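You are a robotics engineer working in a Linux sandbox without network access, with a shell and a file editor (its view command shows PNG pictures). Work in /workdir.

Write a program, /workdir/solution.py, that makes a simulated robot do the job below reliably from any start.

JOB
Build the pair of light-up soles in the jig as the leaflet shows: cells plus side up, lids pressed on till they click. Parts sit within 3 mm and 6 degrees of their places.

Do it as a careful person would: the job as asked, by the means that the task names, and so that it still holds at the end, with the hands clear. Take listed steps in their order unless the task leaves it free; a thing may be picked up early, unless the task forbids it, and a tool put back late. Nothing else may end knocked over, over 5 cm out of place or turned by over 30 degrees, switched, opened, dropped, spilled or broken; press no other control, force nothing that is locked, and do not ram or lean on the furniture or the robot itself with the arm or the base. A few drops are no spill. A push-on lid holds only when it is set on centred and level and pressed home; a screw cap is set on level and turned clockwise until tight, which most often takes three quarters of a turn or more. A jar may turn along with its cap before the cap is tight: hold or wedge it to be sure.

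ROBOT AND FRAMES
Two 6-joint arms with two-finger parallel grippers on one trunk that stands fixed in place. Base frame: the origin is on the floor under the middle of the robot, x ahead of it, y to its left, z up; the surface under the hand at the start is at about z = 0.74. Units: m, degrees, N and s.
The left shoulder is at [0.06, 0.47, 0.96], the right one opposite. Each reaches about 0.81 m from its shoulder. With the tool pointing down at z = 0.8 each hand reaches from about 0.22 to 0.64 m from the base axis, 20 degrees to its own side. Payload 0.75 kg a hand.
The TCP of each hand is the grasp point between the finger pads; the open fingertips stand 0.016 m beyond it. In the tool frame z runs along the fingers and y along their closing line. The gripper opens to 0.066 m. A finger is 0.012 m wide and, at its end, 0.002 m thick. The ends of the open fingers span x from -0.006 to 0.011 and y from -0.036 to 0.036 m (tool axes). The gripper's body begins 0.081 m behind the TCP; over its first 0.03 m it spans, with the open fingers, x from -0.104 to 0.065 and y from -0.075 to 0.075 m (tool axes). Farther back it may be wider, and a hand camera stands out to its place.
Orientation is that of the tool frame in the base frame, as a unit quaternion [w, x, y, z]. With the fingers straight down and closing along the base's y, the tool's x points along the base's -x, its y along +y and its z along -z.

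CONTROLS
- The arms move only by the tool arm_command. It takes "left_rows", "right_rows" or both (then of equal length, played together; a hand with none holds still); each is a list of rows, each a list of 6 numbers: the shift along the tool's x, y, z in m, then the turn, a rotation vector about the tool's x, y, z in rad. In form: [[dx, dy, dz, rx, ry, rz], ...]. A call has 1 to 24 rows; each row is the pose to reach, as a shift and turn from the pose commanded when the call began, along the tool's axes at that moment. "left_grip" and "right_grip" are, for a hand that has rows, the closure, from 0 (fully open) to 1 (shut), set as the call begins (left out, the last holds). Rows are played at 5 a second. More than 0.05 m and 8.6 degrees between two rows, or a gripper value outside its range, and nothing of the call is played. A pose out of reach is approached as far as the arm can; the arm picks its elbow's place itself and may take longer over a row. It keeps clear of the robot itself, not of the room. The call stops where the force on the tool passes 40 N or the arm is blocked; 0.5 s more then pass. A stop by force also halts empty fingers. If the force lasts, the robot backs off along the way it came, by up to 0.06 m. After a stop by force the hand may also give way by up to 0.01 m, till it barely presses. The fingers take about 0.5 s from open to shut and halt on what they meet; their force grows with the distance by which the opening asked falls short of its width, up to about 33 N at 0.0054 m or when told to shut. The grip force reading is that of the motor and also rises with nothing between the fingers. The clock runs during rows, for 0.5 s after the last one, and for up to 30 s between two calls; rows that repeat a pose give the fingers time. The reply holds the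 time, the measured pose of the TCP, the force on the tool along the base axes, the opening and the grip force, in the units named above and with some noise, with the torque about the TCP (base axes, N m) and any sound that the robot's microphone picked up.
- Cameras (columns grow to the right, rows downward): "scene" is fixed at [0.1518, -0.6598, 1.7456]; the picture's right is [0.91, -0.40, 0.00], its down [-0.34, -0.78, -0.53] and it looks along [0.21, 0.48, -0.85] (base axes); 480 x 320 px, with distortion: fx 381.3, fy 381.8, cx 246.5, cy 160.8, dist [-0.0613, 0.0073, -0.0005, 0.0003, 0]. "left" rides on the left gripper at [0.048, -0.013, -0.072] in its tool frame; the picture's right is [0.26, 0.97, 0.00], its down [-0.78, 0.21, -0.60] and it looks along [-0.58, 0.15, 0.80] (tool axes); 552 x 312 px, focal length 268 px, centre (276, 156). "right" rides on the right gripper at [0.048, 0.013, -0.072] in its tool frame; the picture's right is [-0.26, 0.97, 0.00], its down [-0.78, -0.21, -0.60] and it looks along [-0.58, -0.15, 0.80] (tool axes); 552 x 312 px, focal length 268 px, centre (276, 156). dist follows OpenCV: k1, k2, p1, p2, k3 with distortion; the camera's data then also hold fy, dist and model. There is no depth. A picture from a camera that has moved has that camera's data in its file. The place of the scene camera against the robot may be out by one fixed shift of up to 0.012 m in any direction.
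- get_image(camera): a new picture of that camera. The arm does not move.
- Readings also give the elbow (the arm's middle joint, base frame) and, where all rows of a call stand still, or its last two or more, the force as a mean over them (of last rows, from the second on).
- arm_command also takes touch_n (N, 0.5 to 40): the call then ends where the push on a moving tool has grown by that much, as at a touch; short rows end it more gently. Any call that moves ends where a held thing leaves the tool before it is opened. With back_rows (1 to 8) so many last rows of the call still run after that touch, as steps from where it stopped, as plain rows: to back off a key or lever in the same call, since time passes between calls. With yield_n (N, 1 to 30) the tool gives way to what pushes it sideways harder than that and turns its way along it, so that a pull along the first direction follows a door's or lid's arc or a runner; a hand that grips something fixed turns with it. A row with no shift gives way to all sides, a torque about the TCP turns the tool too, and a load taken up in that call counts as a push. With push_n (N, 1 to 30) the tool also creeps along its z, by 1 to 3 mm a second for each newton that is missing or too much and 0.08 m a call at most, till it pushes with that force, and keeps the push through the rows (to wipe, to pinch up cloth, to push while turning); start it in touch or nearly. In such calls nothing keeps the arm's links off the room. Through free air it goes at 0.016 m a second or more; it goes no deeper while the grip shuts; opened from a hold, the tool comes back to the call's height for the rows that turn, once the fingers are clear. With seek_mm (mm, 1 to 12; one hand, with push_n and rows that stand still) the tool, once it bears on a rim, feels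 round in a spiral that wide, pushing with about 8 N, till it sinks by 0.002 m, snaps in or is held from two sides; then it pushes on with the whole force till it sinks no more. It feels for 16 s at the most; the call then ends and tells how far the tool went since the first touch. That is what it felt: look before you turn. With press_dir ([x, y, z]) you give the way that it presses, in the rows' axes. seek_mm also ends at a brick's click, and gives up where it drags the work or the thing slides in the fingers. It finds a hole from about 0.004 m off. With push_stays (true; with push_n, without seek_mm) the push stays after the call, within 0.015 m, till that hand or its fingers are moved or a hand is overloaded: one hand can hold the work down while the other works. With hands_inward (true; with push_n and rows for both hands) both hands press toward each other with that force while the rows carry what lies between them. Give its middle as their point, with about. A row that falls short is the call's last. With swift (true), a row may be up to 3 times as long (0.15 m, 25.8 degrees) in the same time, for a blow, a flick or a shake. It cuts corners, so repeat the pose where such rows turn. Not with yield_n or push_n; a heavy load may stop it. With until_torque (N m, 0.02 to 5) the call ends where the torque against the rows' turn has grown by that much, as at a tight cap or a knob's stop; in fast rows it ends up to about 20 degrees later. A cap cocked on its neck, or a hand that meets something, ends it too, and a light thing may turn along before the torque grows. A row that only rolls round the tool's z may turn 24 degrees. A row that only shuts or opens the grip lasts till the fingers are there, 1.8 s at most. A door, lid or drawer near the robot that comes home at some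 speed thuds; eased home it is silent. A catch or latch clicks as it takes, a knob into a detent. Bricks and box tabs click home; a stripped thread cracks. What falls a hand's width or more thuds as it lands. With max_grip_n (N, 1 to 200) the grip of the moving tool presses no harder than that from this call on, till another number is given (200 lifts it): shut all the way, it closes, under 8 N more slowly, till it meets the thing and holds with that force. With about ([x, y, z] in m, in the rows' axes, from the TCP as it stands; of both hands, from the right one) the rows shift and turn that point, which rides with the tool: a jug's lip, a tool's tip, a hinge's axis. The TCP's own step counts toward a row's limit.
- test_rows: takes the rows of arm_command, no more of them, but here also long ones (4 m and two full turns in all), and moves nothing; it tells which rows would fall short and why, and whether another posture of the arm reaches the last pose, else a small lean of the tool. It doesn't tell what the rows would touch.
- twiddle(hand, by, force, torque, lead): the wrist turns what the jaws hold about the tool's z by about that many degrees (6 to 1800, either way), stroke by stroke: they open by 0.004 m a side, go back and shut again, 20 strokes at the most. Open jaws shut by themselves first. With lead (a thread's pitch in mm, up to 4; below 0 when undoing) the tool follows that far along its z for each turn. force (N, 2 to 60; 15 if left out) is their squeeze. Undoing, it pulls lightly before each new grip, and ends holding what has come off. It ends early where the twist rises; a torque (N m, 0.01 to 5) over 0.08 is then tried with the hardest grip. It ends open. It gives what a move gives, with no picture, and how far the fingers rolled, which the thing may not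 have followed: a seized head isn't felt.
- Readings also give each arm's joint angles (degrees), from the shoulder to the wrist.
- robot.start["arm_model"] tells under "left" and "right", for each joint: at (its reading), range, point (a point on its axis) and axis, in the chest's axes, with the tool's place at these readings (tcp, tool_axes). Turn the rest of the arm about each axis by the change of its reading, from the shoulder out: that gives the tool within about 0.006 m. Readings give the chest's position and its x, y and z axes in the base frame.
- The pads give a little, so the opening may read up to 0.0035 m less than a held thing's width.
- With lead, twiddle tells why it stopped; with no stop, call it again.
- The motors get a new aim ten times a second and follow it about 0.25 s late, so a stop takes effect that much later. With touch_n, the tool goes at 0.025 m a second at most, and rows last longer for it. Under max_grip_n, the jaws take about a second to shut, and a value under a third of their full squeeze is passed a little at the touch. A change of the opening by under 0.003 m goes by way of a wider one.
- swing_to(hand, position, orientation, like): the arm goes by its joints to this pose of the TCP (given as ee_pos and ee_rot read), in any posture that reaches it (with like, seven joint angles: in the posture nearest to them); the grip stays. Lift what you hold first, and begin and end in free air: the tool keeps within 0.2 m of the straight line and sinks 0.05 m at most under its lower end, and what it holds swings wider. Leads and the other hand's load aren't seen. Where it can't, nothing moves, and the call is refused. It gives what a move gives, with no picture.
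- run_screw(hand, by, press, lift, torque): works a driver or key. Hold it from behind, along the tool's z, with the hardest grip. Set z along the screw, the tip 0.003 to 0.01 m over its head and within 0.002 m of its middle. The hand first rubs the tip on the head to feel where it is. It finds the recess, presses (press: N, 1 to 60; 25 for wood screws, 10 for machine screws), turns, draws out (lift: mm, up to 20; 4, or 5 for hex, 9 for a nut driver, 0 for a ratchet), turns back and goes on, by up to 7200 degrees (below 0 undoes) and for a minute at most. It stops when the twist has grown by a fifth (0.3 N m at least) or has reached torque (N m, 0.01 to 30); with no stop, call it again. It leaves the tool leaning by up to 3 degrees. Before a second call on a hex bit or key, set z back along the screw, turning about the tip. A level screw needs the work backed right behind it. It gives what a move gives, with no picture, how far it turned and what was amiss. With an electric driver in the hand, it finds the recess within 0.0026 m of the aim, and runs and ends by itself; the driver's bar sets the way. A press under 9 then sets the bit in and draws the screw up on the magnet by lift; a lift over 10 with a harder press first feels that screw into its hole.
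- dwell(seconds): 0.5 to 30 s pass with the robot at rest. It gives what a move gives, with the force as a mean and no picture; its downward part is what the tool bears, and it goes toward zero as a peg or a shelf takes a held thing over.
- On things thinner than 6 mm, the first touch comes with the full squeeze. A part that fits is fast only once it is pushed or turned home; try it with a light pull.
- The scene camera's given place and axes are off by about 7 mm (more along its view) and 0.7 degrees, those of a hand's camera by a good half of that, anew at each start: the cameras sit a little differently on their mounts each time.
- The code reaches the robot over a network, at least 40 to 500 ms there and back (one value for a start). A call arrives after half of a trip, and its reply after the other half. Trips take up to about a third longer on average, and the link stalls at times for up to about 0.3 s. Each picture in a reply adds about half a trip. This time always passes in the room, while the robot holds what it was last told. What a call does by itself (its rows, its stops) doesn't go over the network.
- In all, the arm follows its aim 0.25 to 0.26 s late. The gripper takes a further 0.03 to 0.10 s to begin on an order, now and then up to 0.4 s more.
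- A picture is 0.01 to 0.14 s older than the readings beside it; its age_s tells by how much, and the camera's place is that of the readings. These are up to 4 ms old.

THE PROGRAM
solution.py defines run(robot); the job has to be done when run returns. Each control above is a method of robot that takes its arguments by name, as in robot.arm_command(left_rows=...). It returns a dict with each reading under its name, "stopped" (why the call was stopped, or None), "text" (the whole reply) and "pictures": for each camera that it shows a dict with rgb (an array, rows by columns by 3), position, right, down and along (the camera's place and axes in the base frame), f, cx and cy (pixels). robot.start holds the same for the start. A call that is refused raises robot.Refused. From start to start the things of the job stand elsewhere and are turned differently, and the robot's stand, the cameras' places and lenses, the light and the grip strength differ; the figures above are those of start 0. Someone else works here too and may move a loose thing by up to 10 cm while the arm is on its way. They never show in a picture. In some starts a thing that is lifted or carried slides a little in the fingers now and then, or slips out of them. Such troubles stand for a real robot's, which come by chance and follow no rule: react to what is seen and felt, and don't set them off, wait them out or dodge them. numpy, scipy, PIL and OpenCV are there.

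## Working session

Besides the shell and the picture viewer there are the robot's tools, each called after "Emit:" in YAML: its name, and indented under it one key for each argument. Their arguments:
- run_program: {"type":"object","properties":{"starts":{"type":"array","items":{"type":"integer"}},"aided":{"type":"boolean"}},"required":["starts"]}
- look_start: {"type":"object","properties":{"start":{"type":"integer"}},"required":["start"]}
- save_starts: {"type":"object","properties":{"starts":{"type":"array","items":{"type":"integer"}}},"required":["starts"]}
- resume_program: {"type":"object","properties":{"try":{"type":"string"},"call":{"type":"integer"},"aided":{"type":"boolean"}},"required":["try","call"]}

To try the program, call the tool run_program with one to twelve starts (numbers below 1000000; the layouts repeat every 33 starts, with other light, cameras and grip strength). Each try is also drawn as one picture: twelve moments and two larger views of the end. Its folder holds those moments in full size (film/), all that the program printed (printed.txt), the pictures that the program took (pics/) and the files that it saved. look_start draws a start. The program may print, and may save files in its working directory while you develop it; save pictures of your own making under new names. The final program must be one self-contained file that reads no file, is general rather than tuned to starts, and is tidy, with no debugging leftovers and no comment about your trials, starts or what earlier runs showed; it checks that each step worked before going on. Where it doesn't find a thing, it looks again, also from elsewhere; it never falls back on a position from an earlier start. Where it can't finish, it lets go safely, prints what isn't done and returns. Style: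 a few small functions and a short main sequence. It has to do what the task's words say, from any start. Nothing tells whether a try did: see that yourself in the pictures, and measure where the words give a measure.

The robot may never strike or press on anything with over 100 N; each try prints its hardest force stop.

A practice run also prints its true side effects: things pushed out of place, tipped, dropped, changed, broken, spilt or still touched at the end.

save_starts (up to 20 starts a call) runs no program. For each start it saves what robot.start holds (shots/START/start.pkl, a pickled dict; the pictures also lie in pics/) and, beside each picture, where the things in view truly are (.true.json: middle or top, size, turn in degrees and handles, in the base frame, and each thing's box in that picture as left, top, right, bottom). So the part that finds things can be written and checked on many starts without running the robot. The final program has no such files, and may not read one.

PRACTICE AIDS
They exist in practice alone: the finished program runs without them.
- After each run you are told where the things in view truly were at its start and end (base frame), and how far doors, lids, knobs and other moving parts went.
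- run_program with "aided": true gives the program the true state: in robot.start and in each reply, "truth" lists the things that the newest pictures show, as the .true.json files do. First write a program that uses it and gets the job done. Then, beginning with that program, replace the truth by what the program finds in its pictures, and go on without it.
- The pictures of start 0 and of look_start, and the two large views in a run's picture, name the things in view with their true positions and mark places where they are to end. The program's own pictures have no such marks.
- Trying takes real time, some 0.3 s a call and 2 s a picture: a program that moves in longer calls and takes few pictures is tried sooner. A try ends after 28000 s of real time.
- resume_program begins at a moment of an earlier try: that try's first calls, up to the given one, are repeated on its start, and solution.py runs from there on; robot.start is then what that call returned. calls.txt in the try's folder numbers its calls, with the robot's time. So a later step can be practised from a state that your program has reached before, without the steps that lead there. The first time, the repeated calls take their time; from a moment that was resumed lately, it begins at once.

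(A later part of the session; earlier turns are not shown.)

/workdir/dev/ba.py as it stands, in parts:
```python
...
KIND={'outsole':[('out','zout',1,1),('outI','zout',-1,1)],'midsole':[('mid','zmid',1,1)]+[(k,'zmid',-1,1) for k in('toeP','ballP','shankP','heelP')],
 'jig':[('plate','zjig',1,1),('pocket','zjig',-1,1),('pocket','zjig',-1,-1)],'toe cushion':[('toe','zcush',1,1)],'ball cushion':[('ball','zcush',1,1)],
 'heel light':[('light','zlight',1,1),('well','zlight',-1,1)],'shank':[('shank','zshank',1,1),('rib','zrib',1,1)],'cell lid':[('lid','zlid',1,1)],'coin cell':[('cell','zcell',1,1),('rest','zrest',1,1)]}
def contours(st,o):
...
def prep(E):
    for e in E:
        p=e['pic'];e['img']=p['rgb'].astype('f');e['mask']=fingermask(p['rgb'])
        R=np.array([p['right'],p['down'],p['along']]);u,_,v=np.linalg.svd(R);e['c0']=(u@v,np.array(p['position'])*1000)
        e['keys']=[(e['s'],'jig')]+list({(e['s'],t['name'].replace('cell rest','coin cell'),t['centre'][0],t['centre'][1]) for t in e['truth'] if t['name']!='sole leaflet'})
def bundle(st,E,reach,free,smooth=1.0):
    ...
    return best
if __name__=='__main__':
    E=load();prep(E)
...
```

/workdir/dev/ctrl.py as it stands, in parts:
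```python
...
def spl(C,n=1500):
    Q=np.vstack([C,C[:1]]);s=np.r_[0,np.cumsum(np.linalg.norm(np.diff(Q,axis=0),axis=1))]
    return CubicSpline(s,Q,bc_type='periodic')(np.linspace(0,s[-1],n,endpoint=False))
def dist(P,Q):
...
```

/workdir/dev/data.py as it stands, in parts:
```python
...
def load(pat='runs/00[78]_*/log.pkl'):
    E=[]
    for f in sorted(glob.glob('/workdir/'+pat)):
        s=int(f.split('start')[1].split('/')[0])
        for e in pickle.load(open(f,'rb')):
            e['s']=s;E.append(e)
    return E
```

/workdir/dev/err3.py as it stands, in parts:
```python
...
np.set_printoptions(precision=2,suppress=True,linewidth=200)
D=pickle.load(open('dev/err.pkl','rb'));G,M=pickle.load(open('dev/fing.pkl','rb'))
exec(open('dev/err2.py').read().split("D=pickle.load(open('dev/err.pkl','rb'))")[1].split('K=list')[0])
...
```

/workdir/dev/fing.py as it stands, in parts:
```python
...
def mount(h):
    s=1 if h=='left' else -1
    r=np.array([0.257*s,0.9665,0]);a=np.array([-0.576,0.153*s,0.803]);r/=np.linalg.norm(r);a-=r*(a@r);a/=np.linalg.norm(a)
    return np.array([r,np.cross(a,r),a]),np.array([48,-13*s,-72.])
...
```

View /workdir/v/a.png

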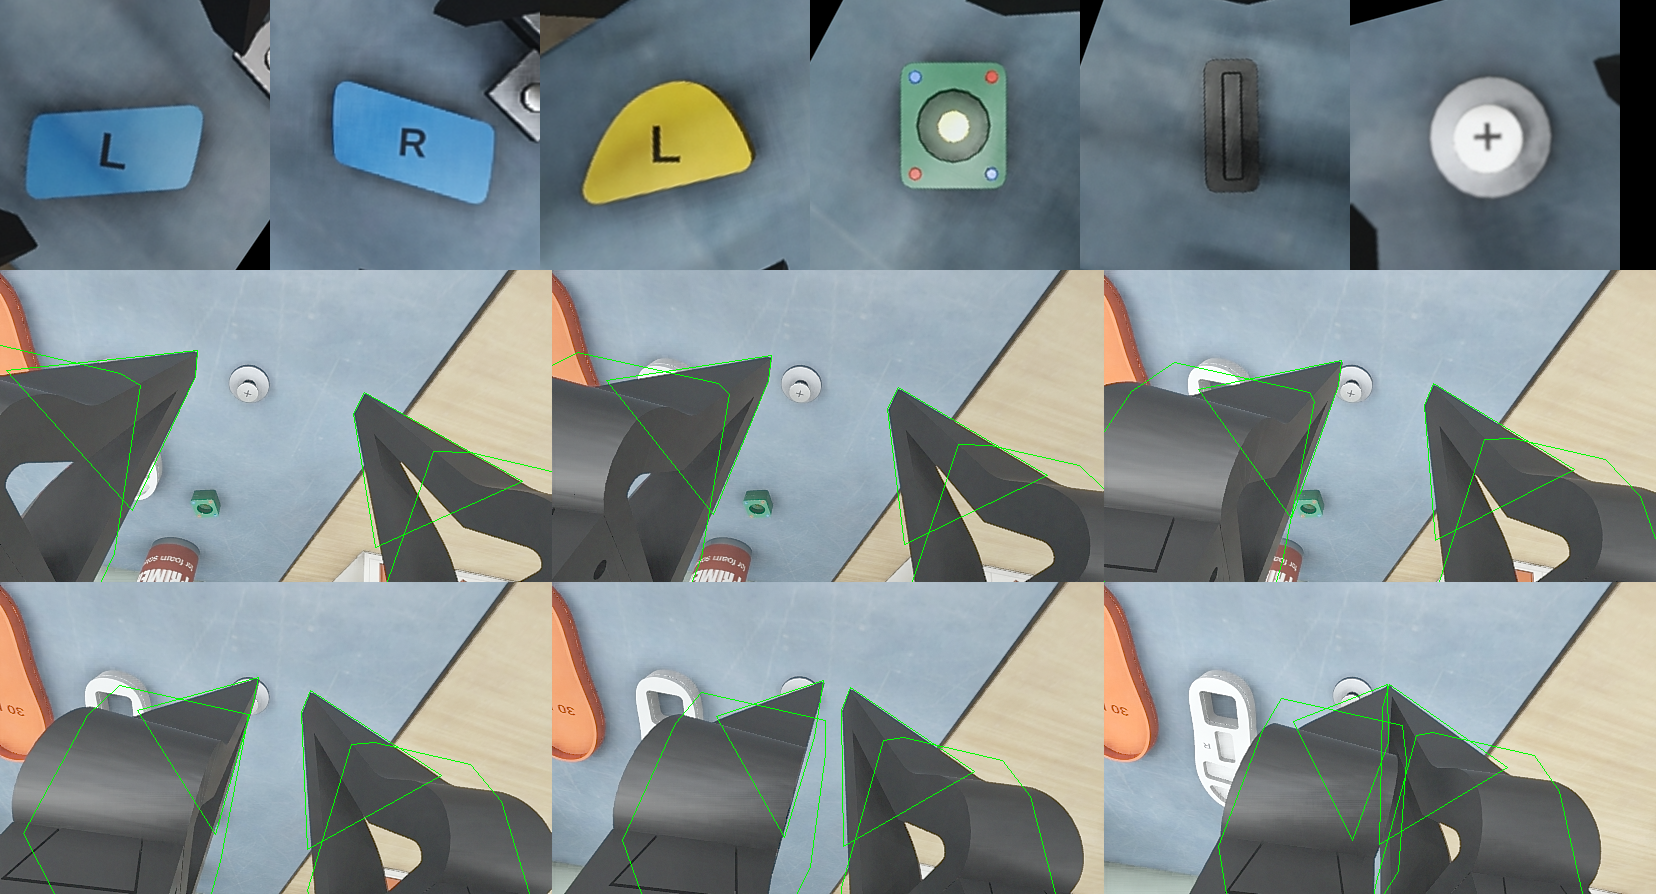

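```bash
cd /workdir; mkdir -p dev/src; cat > dev/src/a_base.py <<'E'
"""Builds the pair of light-up soles in the jig.

The hand cameras find the parts by their outlines, and the same pictures calibrate the arms.
Lengths are in mm, angles in radians unless named degrees, poses are 4 x 4 matrices.
"""
import cv2
import numpy as np
from scipy.interpolate import CubicSpline
from scipy.ndimage import gaussian_filter1d
from scipy.spatial import cKDTree
from scipy.spatial.transform import Rotation

TABLE = 740.0
X, Y, Z = np.eye(3)
norm, rad = np.linalg.norm, np.radians


class Trouble(Exception):
    """A step that can't be carried through."""


# ---------------------------------------------------------------- poses

def pose(shift=(0, 0, 0), turn=(0, 0, 0)):
    shift, turn = np.broadcast_arrays(np.array(shift, float), np.array(turn, float))
    T = np.zeros(shift.shape[:-1] + (4, 4))
    T[..., :3, :3] = Rotation.from_rotvec(turn.reshape(-1, 3).copy()).as_matrix().reshape(T[..., :3, :3].shape)
    T[..., :3, 3], T[..., 3, 3] = shift, 1
    return T


def spin(axis, angle):
    return pose(turn=np.multiply.outer(angle, axis))


def inv(T):
    return np.linalg.inv(T)


def twist(T):
    return np.r_[T[:3, 3], Rotation.from_matrix(T[:3, :3]).as_rotvec()]


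def untwist(d):
    return pose(d[:3], d[3:])


def carry(T, points):
    return points @ np.swapaxes(T[..., :3, :3], -1, -2) + T[..., None, :3, 3]


def adjoint(T):
    """Takes a small twist in the frame T to the frame in which T is given."""
    R = T[:3, :3]
    return np.block([[R, np.cross(T[:3, 3], R.T).T], [0 * R, R]])


def yaw_of(T):
    return np.arctan2(T[1, 0], T[0, 0])


def raised(T, height):
    return pose(np.multiply.outer(height, Z)) @ T


def at_height(curve, z):
    return np.c_[curve, np.broadcast_to(z, len(curve))]


# ---------------------------------------------------------------- the parts' drawings

def normals(curve):
    t = np.roll(curve, -1, 0) - np.roll(curve, 1, 0)
    return np.c_[t[:, 1], -t[:, 0]] / np.maximum(norm(t, axis=1), 1e-9)[:, None]


def evenly(curve, step=1.5):
    ring = np.vstack([curve, curve[:1]])
    s = np.r_[0, np.cumsum(norm(np.diff(ring, axis=0), axis=1))]
    at = np.linspace(0, s[-1], max(8, int(s[-1] / step)), endpoint=False)
    return np.c_[np.interp(at, s, ring[:, 0]), np.interp(at, s, ring[:, 1])]


def spline(knots, step=1.5):
    ring = np.array(knots + knots[:1])
    s = np.r_[0, np.cumsum(norm(np.diff(ring, axis=0), axis=1))]
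    return evenly(CubicSpline(s, ring, bc_type="periodic")(np.linspace(0, s[-1], 900, endpoint=False)), step)


def rounded(width, length, radius, step=1.5):
    a = (np.arange(120) + 0.5) * np.pi / 60
    way = np.c_[np.cos(a), np.sin(a)]
    return evenly(radius * way + np.sign(way) * [width / 2 - radius, length / 2 - radius], step)


def circle(diameter):
    return rounded(diameter, diameter, diameter / 2)


def grown(curve, by):
    return curve + by * normals(curve)


# Outlines of the left sole: x to the right, y toward the toe.
SOLE = spline([(-11.8, 88.2), (-27, 69.1), (-35.5, 30.9), (-29.1, -23.6), (-26.9, -57.3), (-20.2, -83.7), (-15.3, -88.6),
               (17.1, -88), (26.8, -60.9), (26.6, -21.9), (28.3, -1.7), (32.7, 19.1), (22.6, 83.3), (12.2, 91.9)], 3)
POCKETS = {
    "toe cushion": ((-0.1, 68.2), spline([(24.8, -6.6), (25, -3.3), (24.3, -1), (7.7, 18.1), (-8.9, 13.8), (-20.2, -0.3),
                                          (-24.6, -11.1), (-25.1, -14), (-23, -17.7), (-19.3, -18.4), (-17.2, -18),
                                          (20.1, -9.7), (22, -9.1)])),
    "ball cushion": ((-0.3, 30.4), spline([(25.8, 17.4), (22.7, 19), (19.9, 18.7), (9.1, 16.3), (-20.3, 9.7), (-25.9, 7.2),
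                                           (-27.1, 1.9), (-27.2, -1.6), (-26.6, -12.1), (-24.9, -17.6), (-21.9, -18.9),
                                           (-18.7, -18.5), (20.9, -9.7), (23.1, -9), (25.1, -7.3), (26.1, -3.7),
                                           (27.2, 11.9)])),
    "shank": ((0.3, -13), rounded(17.6, 41.4, 4.1)),
    "heel light": ((0.45, -59), rounded(32.3, 38.3, 4.9)),
}
JIG_POCKET = np.array([-52.2, -0.25])
GAP = 0.8
LETTERS = {1: [[(-2.9, 4.6), (-2.9, -4.3), (3.4, -4.3)]],
           -1: [[(-3, -4.3), (-3, 3.8), (1.5, 3.8), (2.9, 1.9), (1.5, -0.3), (-3, -0.3)], [(0.3, -0.3), (3, -4.3)]]}


class Shape:
    """A part as a prism, with the edges that a camera sees. The tint grows from the surroundings to the part."""

    def __init__(self, rim, height, tint, holes=(), foot=0.0, side=1):
        def mirrored(curve):
            return (curve * [side, 1])[::side]

        self.rim, self.height, self.tint, self.foot = mirrored(rim), height, np.array(tint, float), foot
        self.holes = [mirrored(hole) for hole in holes]
        edges = [(self.rim, height, 1, 0), (self.rim, foot, 1, 1)] + [(hole, height, -1, 2) for hole in self.holes]
        self.points = np.vstack([at_height(curve, z) for curve, z, _, _ in edges])
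        self.normals = np.vstack([at_height(sign * normals(curve), 0) for curve, _, sign, _ in edges])
        self.group = np.concatenate([np.full(len(curve), group) for curve, _, _, group in edges])
        self.hull = self.points[self.group < 2][::3]
        self.radius = norm(self.rim, axis=1).max()
        self.step = norm(self.rim[1] - self.rim[0])


def drawings(side):
    inlay = {kind: grown(curve, -GAP) for kind, (_, curve) in POCKETS.items()}
    tray = grown(SOLE, 4.74) + JIG_POCKET
    parts = {
        "jig": (rounded(223.5, 229.5, 0.3, 4), 12.8, (1, 0.3, 0), [tray, (tray * [-1, 1])[::-1]]),
        "outsole": (grown(SOLE, 3.74), 14, (1, 0, -0.8), [grown(SOLE, 0.83)]),
        "midsole": (SOLE, 18.05, (1, 1, 1), [curve + at for at, curve in POCKETS.values()]),
        "toe cushion": (inlay["toe cushion"], 9, (1, 1, -2)),
        "ball cushion": (inlay["ball cushion"], 9, (-1.3, 0, 1)),
        "shank": (inlay["shank"], 7, (-1, -1, -1)),
        "heel light": (inlay["heel light"], 16, (-1, 2, -0.8), [circle(22)]),
        "lid": (circle(26), 9.5, (2, -1, -1), (), 5),
        "cell": (circle(20), 3.2, (0, 0, 0)),
        "cell rest": (circle(40), 4, (0, 0, 0)),
    }
    return {kind: Shape(*args, side=side) for kind, args in parts.items()}


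SHAPES = {side: drawings(side) for side in (1, -1)}
HANDED = ("outsole", "midsole", "toe cushion", "ball cushion")
REST_HEIGHT = 16.0

# ---------------------------------------------------------------- the arm and its hand

UPPER, FORE, WRIST, CRANK = 305.8, 300.0, 199.7, rad(11.22)
LOW, HIGH = rad([-170, -100, 21, -170, 8, -170]), rad([170, 67, 170, 170, 121, 170])
OPEN = 66.0
# A finger's outline at its tip: x, distance outward from the pad's edge, z.
FINGER_EDGE = np.array([(13.8, 14.3, -12.6), (8.3, 0.3, 16.7), (-1.7, -0.1, 15.7), (-11.9, 2.7, -12.6)])
FINGER_PIECES = [np.array([(8.3, 0.3, 16.7), (-1.7, -0.1, 15.7), (18, 24, -33), (18, 4.5, -33), (-26, 6.5, -52)]),
                 np.array([(x, y, z) for x, z in ((18, -29), (23, -36), (24, -45), (-20, -45)) for y in (4.5, 27)] +
                          [(x, y, z) for x, z in ((17, -62), (-30, -80)) for y in (7, 45)])]


def finger(points, sign, width):
    return np.c_[points[:, 0], sign * (width / 2 + points[:, 1]), points[:, 2]]


def shoulder(side):
    return np.array([60, 470 * side, 960.0])


def forward(side, q):
    q = np.moveaxis(q, -1, 0)
    T = pose(shoulder(side)) @ spin(Z, q[0]) @ spin(Y, q[1] + CRANK) @ pose(UPPER * Z) @ spin(Y, q[2] - CRANK)
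    return T @ pose(FORE * Z) @ spin(Z, q[3]) @ spin(Y, q[4]) @ spin(Z, q[5]) @ pose(WRIST * Z)


def inverse(side, T):
    w = T[..., :3, 3] - WRIST * T[..., :3, 2] - shoulder(side)
    d = np.minimum(norm(w, axis=-1), UPPER + FORE - 0.01)
    heading = np.arctan2(w[..., 1], w[..., 0])
    upper = np.arctan2(norm(w[..., :2], axis=-1), w[..., 2])
    upper = upper - np.arccos(np.clip((UPPER ** 2 + d * d - FORE ** 2) / (2 * UPPER * d), -1, 1))
    bend = np.arccos(np.clip((d * d - UPPER ** 2 - FORE ** 2) / (2 * UPPER * FORE), -1, 1))
    M = spin(Y, -upper - bend) @ spin(Z, -heading) @ T
    return np.stack([heading, upper - CRANK, bend + CRANK, np.arctan2(M[..., 1, 2], M[..., 0, 2]),
                     np.arccos(np.clip(M[..., 2, 2], -1, 1)), np.arctan2(M[..., 2, 1], -M[..., 2, 0])], -1)


def joint_margin(q):
    return np.minimum(q - LOW, HIGH - q).min(-1)


def picture_pose(picture):
    T = pose(1000 * np.array(picture["position"]))
    T[:3, :3] = Rotation.from_matrix(np.array([picture[k] for k in ("right", "down", "along")]).T).as_matrix()
    return T


def tool_pose(reply, name):
    w, x, y, z = reply[name + "_ee_rot"]
    return pose(1000 * np.array(reply[name + "_ee_pos"]), Rotation.from_quat([x, y, z, w]).as_rotvec())


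def given_mount(side):
    right, along = np.array([0.257 * side, 0.9665, 0]), np.array([-0.576, 0.153 * side, 0.803])
    return picture_pose(dict(position=(0.048, -0.013 * side, -0.072), right=right, down=np.cross(along, right), along=along))

E
cat > dev/src/b_see.py <<'E'

# ---------------------------------------------------------------- pictures

MAT = np.array([115.0, 133.0, 148.0])


class View:
    """One picture of a hand camera, white-balanced on the mat, with the fingers masked."""

    def __init__(self, picture, mount, width):
        self.f, self.centre = picture["f"], np.array([picture["cx"], picture["cy"]]) - 0.5
        self.rgb = np.array(picture["rgb"], np.float32)
        self.size = np.array(self.rgb.shape[1::-1])
        self.camera, self.arm = None, None
        self.fingers = self.mask([carry(inv(mount), finger(piece, sign, width))
                                  for sign in (1, -1) for piece in FINGER_PIECES], 4)
        soft = cv2.GaussianBlur(self.rgb, (0, 0), 1) + 8
        chroma = np.log(soft / MAT)
        like_mat = (np.ptp(chroma, axis=2) < 0.17) & (abs(chroma[..., 1]) < 0.5) & ~self.fingers
        gain = (MAT + 8) / np.median(soft[like_mat], axis=0) if like_mat.mean() > 0.1 else np.ones(3)
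        self.rgb *= np.float32(gain)
        self.soft = soft * np.float32(gain)

    def pixels(self, points):
        return self.f * points[..., :2] / np.maximum(points[..., 2:], 3) + self.centre

    def on_plane(self, pixels, z):
        rays = np.c_[(pixels - self.centre) / self.f, np.ones(len(pixels))] @ self.camera[:3, :3].T
        return self.camera[:2, 3] + rays[:, :2] * ((z - self.camera[2, 3]) / np.minimum(rays[:, 2], -1e-3))[:, None]

    def mask(self, bodies, margin):
        mask = np.zeros(self.rgb.shape[:2], np.uint8)
        for points in bodies:
            if points[:, 2].min() > -25:
                cv2.fillConvexPoly(mask, cv2.convexHull(self.pixels(points).round().astype(np.int32)), 1)
        return cv2.dilate(mask, np.ones((2 * margin + 1,) * 2, np.uint8)) > 0

    def shows(self, pixels, hidden):
        at = np.clip(pixels, 0, self.size - 1).round().astype(int)
        return ((pixels > 3) & (pixels < self.size - 4)).all(-1) & ~hidden[at[..., 1], at[..., 0]]

    def sample(self, pixels):
        return cv2.remap(self.rgb, np.float32(pixels), None, cv2.INTER_CUBIC, borderMode=cv2.BORDER_REPLICATE)

    def edges(self, pixels, across, tint, reach):
        """Offsets along `across` to the nearest strong fall of the tint, and how strong that is."""
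        steps = np.arange(-reach - 1.5, reach + 1.6, 0.5)
        line, along = pixels[:, None] + steps[:, None] * across[:, None], across[:, None, ::-1] * [1, -1]
        colours = sum(self.sample(line + k * along) for k in (-1, 0, 1)) / 3
        fall = (colours[:, :-4] - colours[:, 4:] + colours[:, 1:-3] - colours[:, 3:-1]) / 3
        strength = norm(fall, axis=2) * (fall @ tint >= 0)
        middle = strength[:, 1:-1]
        peaks = np.sqrt(middle) * (middle >= strength[:, :-2]) * (middle > strength[:, 2:])
        best = (peaks * np.exp(-(steps[3:-3] / reach) ** 2)).argmax(1)
        a, b, c = (strength[np.arange(len(best)), best + k] for k in range(3))
        shift = np.clip(0.25 * (a - c) / np.minimum(a - 2 * b + c, -1e-6), -0.5, 0.5)
        return steps[3:-3][best] + shift, b * (peaks.max(1) > 0)

    def colour(self, kind):
        """The pixels that have the colour of this kind of part."""
        light = self.soft[..., 1]
        red, blue = np.log(self.soft[..., 0] / light), np.log(self.soft[..., 2] / light)
        if kind in ("jig", "shank", "cell rest"):
            small = cv2.resize(np.where(self.fingers, 140, light).astype(np.uint8), None, fx=0.25, fy=0.25)
            contrast = light / cv2.resize(cv2.medianBlur(small, 31), tuple(self.size)).clip(90, 160)
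        grey = (abs(red + 0.05) < 0.2) & (abs(blue) < 0.2)
        return ~self.fingers & {
            "jig": lambda: grey & (light < 115) & (blue - red < 0.17),
            "outsole": lambda: (red > 0.35) & (blue < -0.2),
            "midsole": lambda: grey & (light > 195) & (blue - red < 0.15),
            "toe cushion": lambda: (blue < -0.4) & (abs(red - 0.05) < 0.25),
            "ball cushion": lambda: (blue - red > 0.52) & (blue > 0.15),
            "shank": lambda: grey & (contrast < 0.72) & (blue - red < 0.22),
            "heel light": lambda: (red < -0.22) & (blue < -0.08),
            "lid": lambda: (red > 0.33) & (blue > -0.35 * red),
            "cell": lambda: grey & (blue - red < 0.11),
            "cell rest": lambda: grey & ((blue - red < 0.11) | (contrast > 1.35)),
        }[kind]()


def fit(view, shape, T, spread, start=None, hidden=None, groups=(0, 1, 2), reaches=(6, 4, 2.5, 2)):
    """Fits a shape's edges to a picture. T (in the camera's frame) and the covariance `spread` are what is known.

    Returns the twist from T to the fitted pose, its covariance, the share of edges found and their number.
    """
    hidden = view.fingers if hidden is None else hidden
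    known = inv(np.pad(spread, (0, 1)) + np.diag([1e-4] * 3 + [1e-9] * 3 + [0.3 ** 2]))
    d = np.zeros(7) if start is None else np.r_[twist(inv(T) @ start), 0]
    for reach in reaches:
        M = T @ untwist(d[:6])
        points, outward = carry(M, shape.points), shape.normals @ M[:3, :3].T
        pixels = view.pixels(points)
        facing = -np.sum(points * outward, 1) / norm(points, axis=1)
        wall = facing * (shape.height - shape.foot) * view.f / points[:, 2].clip(3)
        use = view.shows(pixels, hidden) & (points[:, 2] > 30) & np.isin(shape.group, groups)
        use &= (shape.group != 1) | (wall > 3)
        if shape.tint.max() < 0:
            use &= (shape.group != 0) | (wall < 1)
        if use.sum() < 12:
            return d[:6], spread, 0.0, 0
        points, outward, pixels = points[use], outward[use], pixels[use]
        along = view.pixels(points + 0.1 * np.cross(M[:3, 2], outward)) - pixels
        across = along[:, ::-1] * [-1, 1] / norm(along, axis=1)[:, None]
        offset, strength = view.edges(pixels, across, shape.tint, reach)
        slope = np.c_[across, -np.sum(across * points[:, :2], 1) / points[:, 2]] * view.f / points[:, 2:] @ M[:3, :3]
        J = np.c_[slope, np.cross(shape.points[use], slope), np.ones(len(slope))]
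        trust = np.clip((strength - 2) / 10, 0, 1) * np.minimum(1, 2.5 * shape.step * norm(along, axis=1))
        trust *= np.where(shape.group[use] == 1, 0.3, 1)
        step = np.r_[np.zeros(6), d[6]]
        for scale in (0.7, 0.4, 0.3, 0.3):
            weight = trust / (1 + ((offset - J @ step) / (scale * reach)) ** 2) ** 2 / (0.4 * reach) ** 2
            H = known + J.T @ (J * weight[:, None])
            step = np.linalg.solve(H, J.T @ (weight * offset) - known @ np.r_[d[:6], 0])
        d = np.r_[twist(untwist(d[:6]) @ untwist(step[:6])), step[6]]
    found = np.exp(-((offset - J @ step) / 0.9) ** 2) * (strength > 4)
    return d[:6], inv(H)[:6, :6], np.average(found, weights=np.where(shape.group[use] == 1, 0.3, 1)), len(found)


def blobs(view, kind, z):
    """Outlines, laid on the plane where they belong, of the patches that have a part's colour and size."""
    shape = SHAPES[1][kind]
    area = cv2.contourArea(np.float32((shape.holes[0] if kind == "jig" else shape.rim)))
    mask = cv2.morphologyEx(np.uint8(view.colour(kind)), cv2.MORPH_OPEN, np.ones((3, 3), np.uint8))
    near_fingers = cv2.dilate(np.uint8(view.fingers), np.ones((5, 5), np.uint8)) > 0
    for contour in cv2.findContours(mask, cv2.RETR_CCOMP, cv2.CHAIN_APPROX_NONE)[0]:
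        if len(contour) < 24 or cv2.contourArea(contour, oriented=True) > 0:
            continue
        pixels = gaussian_filter1d(contour[:, 0].astype(float), 1.5, axis=0, mode="wrap")
        top = view.on_plane(pixels, z + shape.height)
        toward = view.camera[:2, 3] - top
        steep = norm(toward, axis=1).max() < 1.7 * (view.camera[2, 3] - z)
        if steep and 0.35 < cv2.contourArea(np.float32(top)) / area < 2.8:
            outward = normals(top)
            if kind not in ("jig", "midsole"):
                near = np.sum(outward * toward, 1) > 0
                top[near] = view.on_plane(pixels[near], z + shape.foot)
            use = np.flatnonzero(view.shows(pixels, near_fingers))
            if len(use) > 0.55 * len(pixels):
                use = use[::max(1, len(use) // 50)]
                yield top[use] @ [1, 1j], outward[use] @ [1, 1j]


def alignments(rim, points, outward, count):
    """The best ways (misfit, place, yaw) to lay an outline on points, which are given as complex numbers."""
    tree, model, model_out = cKDTree(rim), rim @ [1, 1j], normals(rim) @ [1, 1j]
    slack = 1.5 + np.ptp(rim) / 45

    def nearest(place, turn):
        local = (points - place[:, None]) / turn[:, None]
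        gaps, index = tree.query(np.stack([local.real, local.imag], -1))
        return np.minimum(gaps / slack / 2, 1).mean(1), model[index], 1 / (1 + (gaps / slack) ** 2)

    seeds = np.arange(3) * len(points) // 3
    turn = (outward[seeds, None] / model_out[::2]).ravel()
    place = (points[seeds, None] - turn.reshape(3, -1) * model[::2]).ravel()
    for keep in (30, 30, 20, 20, 14, 14, 14, 14, 14, 14):
        misfit, near, weight = nearest(place, turn)
        best = np.argsort(misfit)[:keep]
        misfit, near, weight = misfit[best], near[best], weight[best] / weight[best].sum(1)[:, None]
        here, there = weight @ points, np.sum(weight * near, 1)
        turn = np.exp(1j * np.angle(np.sum(weight * (points - here[:, None]) * np.conj(near - there[:, None]), 1)))
        place = here - turn * there
    found = []
    for m, p, t in zip(misfit, place, turn):
        if m < 0.55 and all(abs(np.angle(t) - yaw + np.pi) % (2 * np.pi) - np.pi > 0.4 or abs(t - np.exp(1j * yaw)) > 0.4
                            for _, _, yaw in found):
            found.append((m, p, np.angle(t)))
    return found[:count]


def mark_match(view, M, shape, strokes):
    """How well dark strokes show in the middle of a part's top."""
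    grid = np.stack(np.meshgrid(*[np.arange(-7.5, 7.6, 0.5)] * 2), -1).reshape(-1, 2)
    patch = view.sample(view.pixels(carry(M, at_height(grid, shape.height))).reshape(31, 31, 2)).sum(2)
    mark = np.zeros((25, 25), np.uint8)
    cv2.polylines(mark, [np.int32(np.round((np.array(s) * 2 + 12) * 8)) for s in strokes], False, 255, 2, cv2.LINE_AA, 3)
    return cv2.matchTemplate(-patch, cv2.GaussianBlur(np.float32(mark), (0, 0), 1), cv2.TM_CCOEFF_NORMED).max()


def fit_mount(views, mount, width):
    """Where the camera truly sits, from the outline of the open fingers in pictures with differing backgrounds."""
    view = views[0]
    view.rgb = np.max([v.rgb for v in views], axis=0)
    grey = cv2.GaussianBlur(view.rgb.mean(2).clip(50, 100), (0, 0), 1.5)
    ends = np.array([finger(FINGER_EDGE, sign, width) for sign in (1, -1)])
    ways = np.repeat(np.diff(ends, axis=1).reshape(-1, 3), 12, 0)
    points = np.repeat(ends[:, :3].reshape(-1, 3), 12, 0) + np.tile(np.linspace(0.12, 0.88, 12), 6)[:, None] * ways
    points, ways = carry(inv(mount), points), ways @ mount[:3, :3]
    along = view.pixels(points + 0.01 * ways) - view.pixels(points)
    across = along[:, ::-1] * [-1, 1] * np.repeat([1, -1], 36)[:, None] / norm(along, axis=1)[:, None]
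    shifts = np.mgrid[-10:10.1:0.8, -10:10.1:0.8, -24:24.1:1.5].reshape(3, -1).T
    pixels = view.pixels(points + shifts[:, None])
    outside, inside = (cv2.remap(grey, np.float32(pixels + k * across), None, cv2.INTER_LINEAR) for k in (2.5, -2.5))
    M = pose(shifts[np.argmax((outside - inside).sum(1))])
    known = np.diag(1 / np.r_[8, 8, 8, rad([0.3, 0.3, 0.3])] ** 2)
    for reach in (4, 3, 2, 2):
        P = carry(M, points)
        offset, strength = view.edges(view.pixels(P), across, -np.ones(3), reach)
        slope = np.c_[across, -np.sum(across * P[:, :2], 1) / P[:, 2]] * view.f / P[:, 2:]
        J, weight = np.c_[slope, np.cross(P, slope)], (strength > 6) / (1 + (3 * offset / reach) ** 2)
        M = untwist(np.linalg.solve(known + J.T @ (J * weight[:, None]), J.T @ (weight * offset) - known @ twist(M))) @ M
    return mount @ inv(M), np.mean((abs(offset) < 0.7) & (strength > 6))

E
cat > dev/src/c_world.py <<'E'

# ---------------------------------------------------------------- what is known of the room and the arms

ARM_DOUBT = np.r_[rad([1, 0.5, 1.3, 2.2, 2.5, 2.6]), 0.6, 0.6, 1, rad([0.35, 0.35, 0.2])]
ARM_DRIFT = np.r_[rad([0.01, 0.01, 0.02, 0.03, 0.03, 0.03]), np.zeros(6)]
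PICTURE_DOUBT = np.r_[0.4, 0.4, 0.4, rad([0.1, 0.1, 0.1])]
LYING = np.r_[40, 40, 0.15, 0.002, 0.002, 0.5]


class Thing:
    def __init__(self, kind, side, T):
        self.kind, self.side, self.T = kind, side, T
        self.slot, self.seat, self.score, self.done = None, None, 0.0, False

    @property
    def shape(self):
        return SHAPES[self.side][self.kind]

    @property
    def top(self):
        return (self.T @ pose(self.shape.height * Z))[:3, 3]


class World:
    """A Kalman filter over the arms' reading errors, the newest picture's own error and the things' poses."""

    def __init__(self):
        self.errors = np.zeros(30)
        self.P = np.diag(np.r_[ARM_DOUBT, ARM_DOUBT, PICTURE_DOUBT] ** 2)
        self.things = []

    @staticmethod
    def slots(side):
        return np.arange(12) + (0 if side > 0 else 12)

    def hand(self, side, q, errors=None):
        e = self.errors[self.slots(side)] if errors is None else errors
        return forward(side, q + e[..., :6]) @ pose(e[..., 6:9], e[..., 9:])

    def joints(self, side, T):
        e = self.errors[self.slots(side)]
        return inverse(side, T @ inv(untwist(e[6:]))) - e[:6]

    def reset(self, slot, doubt):
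        self.P[slot], self.P[:, slot] = 0, 0
        self.P[slot, slot] = doubt ** 2

    def put(self, thing, T, doubt=LYING):
        """Enters a thing, or forgets all that was known of its place."""
        if thing.slot is None:
            thing.slot, self.P = len(self.P) + np.arange(6), np.pad(self.P, (0, 6))
        if thing not in self.things:
            self.things.append(thing)
        thing.T = T
        self.reset(thing.slot, doubt)

    def loosen(self, thing, by):
        self.P[thing.slot, thing.slot] += np.r_[by, by, 0, 0, 0, by / thing.shape.radius] ** 2

    def begin(self, view, arm, q):
        """Makes this the newest picture."""
        self.errors[24:] = 0
        self.reset(np.arange(24, 30), PICTURE_DOUBT)
        slots = self.slots(arm.side)
        self.P[slots, slots] += ARM_DRIFT ** 2
        hands = self.hand(arm.side, q, self.errors[slots] + 1e-4 * np.eye(13, 12))
        view.slopes = np.c_[np.array([twist(inv(hands[12]) @ T) for T in hands[:12]]).T / 1e-4, np.eye(6)]
        view.arm, view.q = arm, q
        self.locate(view)

    def locate(self, view):
        view.hand = self.hand(view.arm.side, view.q) @ untwist(self.errors[24:])
        view.camera = view.hand @ view.arm.mount

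    def slopes(self, view, T, slot=None):
        """How the pose at which the camera sees a thing changes with the filter's state."""
        H = np.zeros((6, len(self.P)))
        H[:, np.r_[self.slots(view.arm.side), 24:30]] = -adjoint(inv(T) @ view.hand) @ view.slopes
        if slot is not None:
            H[:, slot] = np.eye(6)
        return H

    def trial(self, view, shape, T, doubt=LYING, **options):
        """Fits a shape near the pose T without learning from it. Returns the pose, the share found and the count."""
        H = self.slopes(view, T)
        d, _, share, count = fit(view, shape, inv(view.camera) @ T, H @ self.P @ H.T + np.diag(doubt ** 2), **options)
        return T @ untwist(d), share, count

    def hidden(self, view, thing):
        """What the fingers, their load and the things at least as high as this one hide."""
        seats, seat = [thing], thing.seat
        while seat:
            seats, seat = seats + [seat], seat.seat
        bodies = [carry(inv(view.camera) @ t.T, t.shape.hull) for t in self.things
                  if t not in seats and t.top[2] > thing.top[2] - 5 and t.kind != "jig"
                  and norm(t.top - thing.top) < t.shape.radius + thing.shape.radius + 20]
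        if view.arm.load:
            bodies.append(carry(inv(view.arm.mount) @ view.arm.hold, view.arm.load.shape.hull))
        return view.fingers | view.mask(bodies, 3)

    def observe(self, view, thing, start=None, least=0.55, **options):
        """Learns from a thing's edges in the newest picture. Tells whether it was seen where it could be."""
        H = self.slopes(view, thing.T, thing.slot)
        spread, seen = H @ self.P @ H.T, inv(view.camera)
        options.setdefault("groups", (0, 2) if thing.seat else (0, 1, 2))
        d, after, share, count = fit(view, thing.shape, seen @ thing.T, spread, None if start is None else seen @ start,
                                     self.hidden(view, thing), **options)
        surprise = d @ np.linalg.solve(spread, d)
        if share < least or count < min(60, 0.4 * len(thing.shape.rim)) or surprise > 40:
            return False
        gain = self.P @ H.T @ inv(spread)
        change = gain @ d
        self.P -= gain @ (spread - after) @ gain.T
        self.P = (self.P + self.P.T) / 2
        self.errors += change[:30]
        for t in self.things:
            t.T = t.T @ untwist(change[t.slot])
        self.locate(view)
        return True

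    def sightings(self, view, kind, z=TABLE):
        """The parts of a kind that lie flat in the picture, as (score, side, pose)."""
        for points, outward in list(blobs(view, kind, z)):
            options = []
            for side in (1, -1) if kind in HANDED + ("jig",) else (1,):
                shape = SHAPES[side][kind]
                count = 2 if kind in HANDED else 1
                options += [(m, side, p, yaw) for m, p, yaw in
                            alignments(shape.holes[0] if kind == "jig" else shape.rim, points, outward, count)]
            found = []
            for misfit, side, place, yaw in sorted(options, key=lambda o: o[0]):
                if misfit < min(o[0] for o in options) + 0.12:
                    side = 1 if kind == "jig" else side
                    shape = SHAPES[side][kind]
                    T, score, count = self.trial(view, shape, pose((place.real, place.imag, z), yaw * Z),
                                                 reaches=(8, 6, 4, 2.5, 2))
                    if score > 0.55 and count > 0.5 * len(shape.rim):
                        if "cushion" in kind:
                            score += mark_match(view, inv(view.camera) @ T, shape, LETTERS[side])
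                        found.append((score, side, T))
            if found:
                yield max(found, key=lambda f: f[0])

E
cat > dev/mk.sh <<'E'
cat /workdir/dev/src/*.py > /workdir/dev/sol.py
E
sh dev/mk.sh; cat > dev/t1.py <<'E'
import sys;sys.path.insert(0,'dev')
from sol import *;from data import *;import time
np.set_printoptions(precision=2,suppress=True,linewidth=200)
E=load();G,M=pickle.load(open('dev/fing.pkl','rb'))
class A: load=None
NAME={'coin cell':'cell rest','cell lid':'lid'}
def arms(s):
    out={}
    for h,side in(('left',1),('right',-1)):
        a=A();a.side=side;m=given_mount(side);L=[e for e in E if e['s']==s and e['h']==h][:4]
        a.mount,q=fit_mount([View(e['pic'],m,66) for e in L],m,66);out[h]=a
        print(s,h,round(q,2),(a.mount-m)[:3,3],np.degrees(twist(inv(m)@a.mount)[3:]),M[s,h][:3]+[.5,0,-2.6])
    return out
def mkview(w,a,e):
    v=View(e['pic'],a.mount,66);w.begin(v,a,inverse(a.side,picture_pose(e['pic'])@inv(given_mount(a.side))));return v
def draw(v,shape,T,im,col=(0,255,0)):
    for p in v.pixels(carry(inv(v.camera)@T,shape.points[shape.group!=1])): cv2.circle(im,tuple((p*16).astype(int)),6,col,-1,cv2.LINE_AA,4)
if __name__=='__main__':
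  for s in map(int,sys.argv[1:]):
    ar=arms(s);w=World();t0=time.time();ims=[]
    for i,e in enumerate(E):
        if e['s']!=s: continue
        v=mkview(w,ar[e['h']],e);msg='';im=e['pic']['rgb'][...,::-1].copy()
        for kind in('jig','outsole','midsole','toe cushion','ball cushion','heel light','lid','shank','cell rest'):
            for sc,side,T in w.sightings(v,kind):
                old=[t for t in w.things if t.kind==kind and norm(t.T[:2,3]-T[:2,3])<50]
                if old:
                    t=old[0]
                    if kind in('lid','cell rest'): T=T@spin(Z,yaw_of(t.T)-yaw_of(T))
                    if kind in('shank','heel light') and T[:2,0]@t.T[:2,0]<0: T=T@spin(Z,np.pi)
                if not old or side!=t.side or T[:2,0]@t.T[:2,0]<0.9:
                    if old: w.things.remove(t);msg+='!!'
                    t=Thing(kind,side,T);w.put(t,T)
                ok=w.observe(v,t,T,reaches=(3,2));draw(v,t.shape,t.T,im,(0,255,0) if ok else (0,0,255))
                msg+=f' {kind}{"LR"[side<0]}:{sc:.2f}{"" if ok else "X"}'
        print(i,e['name'],'|',msg);cv2.putText(im,str(i),(3,15),0,.6,(0,255,255),2);ims.append(im)
    print('time',time.time()-t0,np.degrees(w.errors[:6]),w.errors[6:9],np.degrees(w.errors[12:18]),w.errors[18:21])
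    TT=[t for e in E if e['s']==s for t in e['truth']]
    for t in w.things:
        n=min(TT,key=lambda o:norm(np.array(o['centre'][:2])*1000-t.T[:2,3]))
        print(t.kind,t.side,n['name'],t.T[:3,3]-np.r_[np.array(n['centre'][:2])*1000,740],round((np.degrees(yaw_of(t.T))-n['yaw']+180)%360-180,1))
    pickle.dump(ims,open(f'v/ims{s}.pkl','wb'))
E
python3 dev/t1.py 12
```

```text
12 left 1.0 [-0.08  0.74 -2.95] [-0.01  0.05  0.08] [-0.14  0.42 -2.96]
12 right 1.0 [-1.72 -1.26  3.17] [-0.1  -0.1  -0.07] [-1.75 -1.07  3.23]
70 jig |  jigL:0.93
71 jig |  jigL:0.96 jigL:0.55 ball cushionL:1.35
72 jig |  jigL:0.93 jigL:0.87
73 jig |  jigL:0.97 jigL:0.65 outsoleL:0.92 shankL:0.68 shankL:0.94
74 left outsole |  outsoleL:0.98 toe cushionR:1.84 ball cushionL:1.89
75 left outsole |  lidL:0.77
76 shank | 
77 shank |  shankL:0.76 shankL:0.65
78 shank |  shankL:0.94
79 heel light |  heel lightL:0.93
80 heel light | 
81 heel light |  heel lightL:0.91 shankL:0.75
82 right midsole |  midsoleR:0.97 ball cushionL:1.90 heel lightL:0.93 cell restL:0.85
83 right midsole |  toe cushionR:1.81
84 right toe cushion |  toe cushionR:1.80 lidL:0.83
85 right toe cushion |  toe cushionR:1.78 lidL:0.66
86 right toe cushion |  toe cushionR:1.78 lidL:0.73
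87 cell lid |  lidL:0.86
88 cell lid |  lidL:0.99
89 cell lid |  outsoleL:0.90 lidL:0.85
90 jig |  jigL:0.91 jigL:0.63 shankL:0.63
91 jig |  jigL:0.87 jigL:0.62
92 jig |  jigL:0.84 jigL:0.70
93 jig |  jigL:0.81 jigL:0.75
94 left midsole |  outsoleR:0.88 midsoleL:0.92 cell restL:0.73
95 left midsole |  shankL:0.89X cell restL:0.73
96 left toe cushion |  toe cushionL:1.81
97 left toe cushion |  toe cushionL:1.79 ball cushionR:1.90
98 left toe cushion |  toe cushionL:1.80
99 right outsole |  outsoleR:0.97 midsoleL:0.93
100 right outsole |  shankL:0.81
101 right ball cushion |  ball cushionR:1.80
102 right ball cushion |  ball cushionR:1.79
103 right ball cushion |  ball cushionR:1.81
104 shank |  ball cushionR:1.83 shankL:0.88
105 shank |  shankL:0.90
106 shank | 
107 heel light |  heel lightL:0.88 cell restL:0.72
108 heel light |  heel lightL:0.97
109 heel light |  heel lightL:0.87
110 coin cell |  heel lightL:0.96 cell restL:0.97
111 coin cell |  heel lightL:0.82 cell restL:0.97
112 coin cell |  heel lightL:0.94 shankL:0.71X cell restL:0.97
time 12.399764060974121 [-0.59 -0.53  0.67  2.08 -0.5  -1.92] [ 0.08 -0.35  0.43] [ 0.7  -0.16 -0.14 -1.37 -0.56  2.63] [-0.24  0.53  0.51]
jig 1 right outsole [-20.72 172.63   2.67] 1.0
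ball cushion 1 left ball cushion [0.36 0.88 0.  ] 0.2
outsole 1 left outsole [ 0.22  0.49 -0.37] 0.2
shank 1 shank [135.37 -23.75  -0.  ] 104.6
shank 1 shank [-1.38 -1.21  0.09] -179.9
toe cushion -1 right toe cushion [-0.34  0.83 -0.08] 0.5
lid 1 cell lid [-0.44  0.81 -0.18] -70.9
shank 1 shank [0.08 0.08 0.17] -0.1
shank 1 shank [-51.48 -27.54  -0.05] -169.9
heel light 1 heel light [0.35 0.58 1.38] -0.0
shank 1 right midsole [ -6.69 -19.3    0.  ] 0.1
midsole -1 right midsole [-0.81  0.79  0.71] 0.4
cell rest 1 coin cell [0.53 0.85 0.  ] -124.9
shank 1 right outsole [-59.85 146.12   0.  ] -179.9
outsole -1 right outsole [0.2  1.47 0.52] -0.1
midsole 1 left midsole [0.09 1.01 1.82] 0.1
cell rest 1 coin cell [1.83 1.35 0.28] 127.1
shank 1 left midsole [-3.34 12.57  0.15] 179.3
toe cushion 1 left toe cushion [ 1.3  -0.29  0.97] -0.1
ball cushion -1 right ball cushion [ 1.52 -1.75  0.19] 0.1
shank 1 right outsole [-94.91  59.    -0.01] -179.6
heel light 1 heel light [1.05 1.34 1.42] 179.5
shank 1 left midsole [52.29 16.11  0.01] 102.2
```

```bash
cd /workdir; cat > dev/show.py <<'E'
import sys,pickle,cv2,numpy as np
ims=pickle.load(open(f'v/ims{sys.argv[1]}.pkl','rb'));b=int(sys.argv[2]);L=[ims[int(i)-b] for i in sys.argv[3:]]
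while len(L)%3:L.append(L[0]*0)
cv2.imwrite('v/a.png',np.vstack([np.hstack(L[i:i+3]) for i in range(0,len(L),3)]))
E
python3 dev/show.py 12 70 73 76 77 80 81 90 95 100 106
```

```text
(no output)
```

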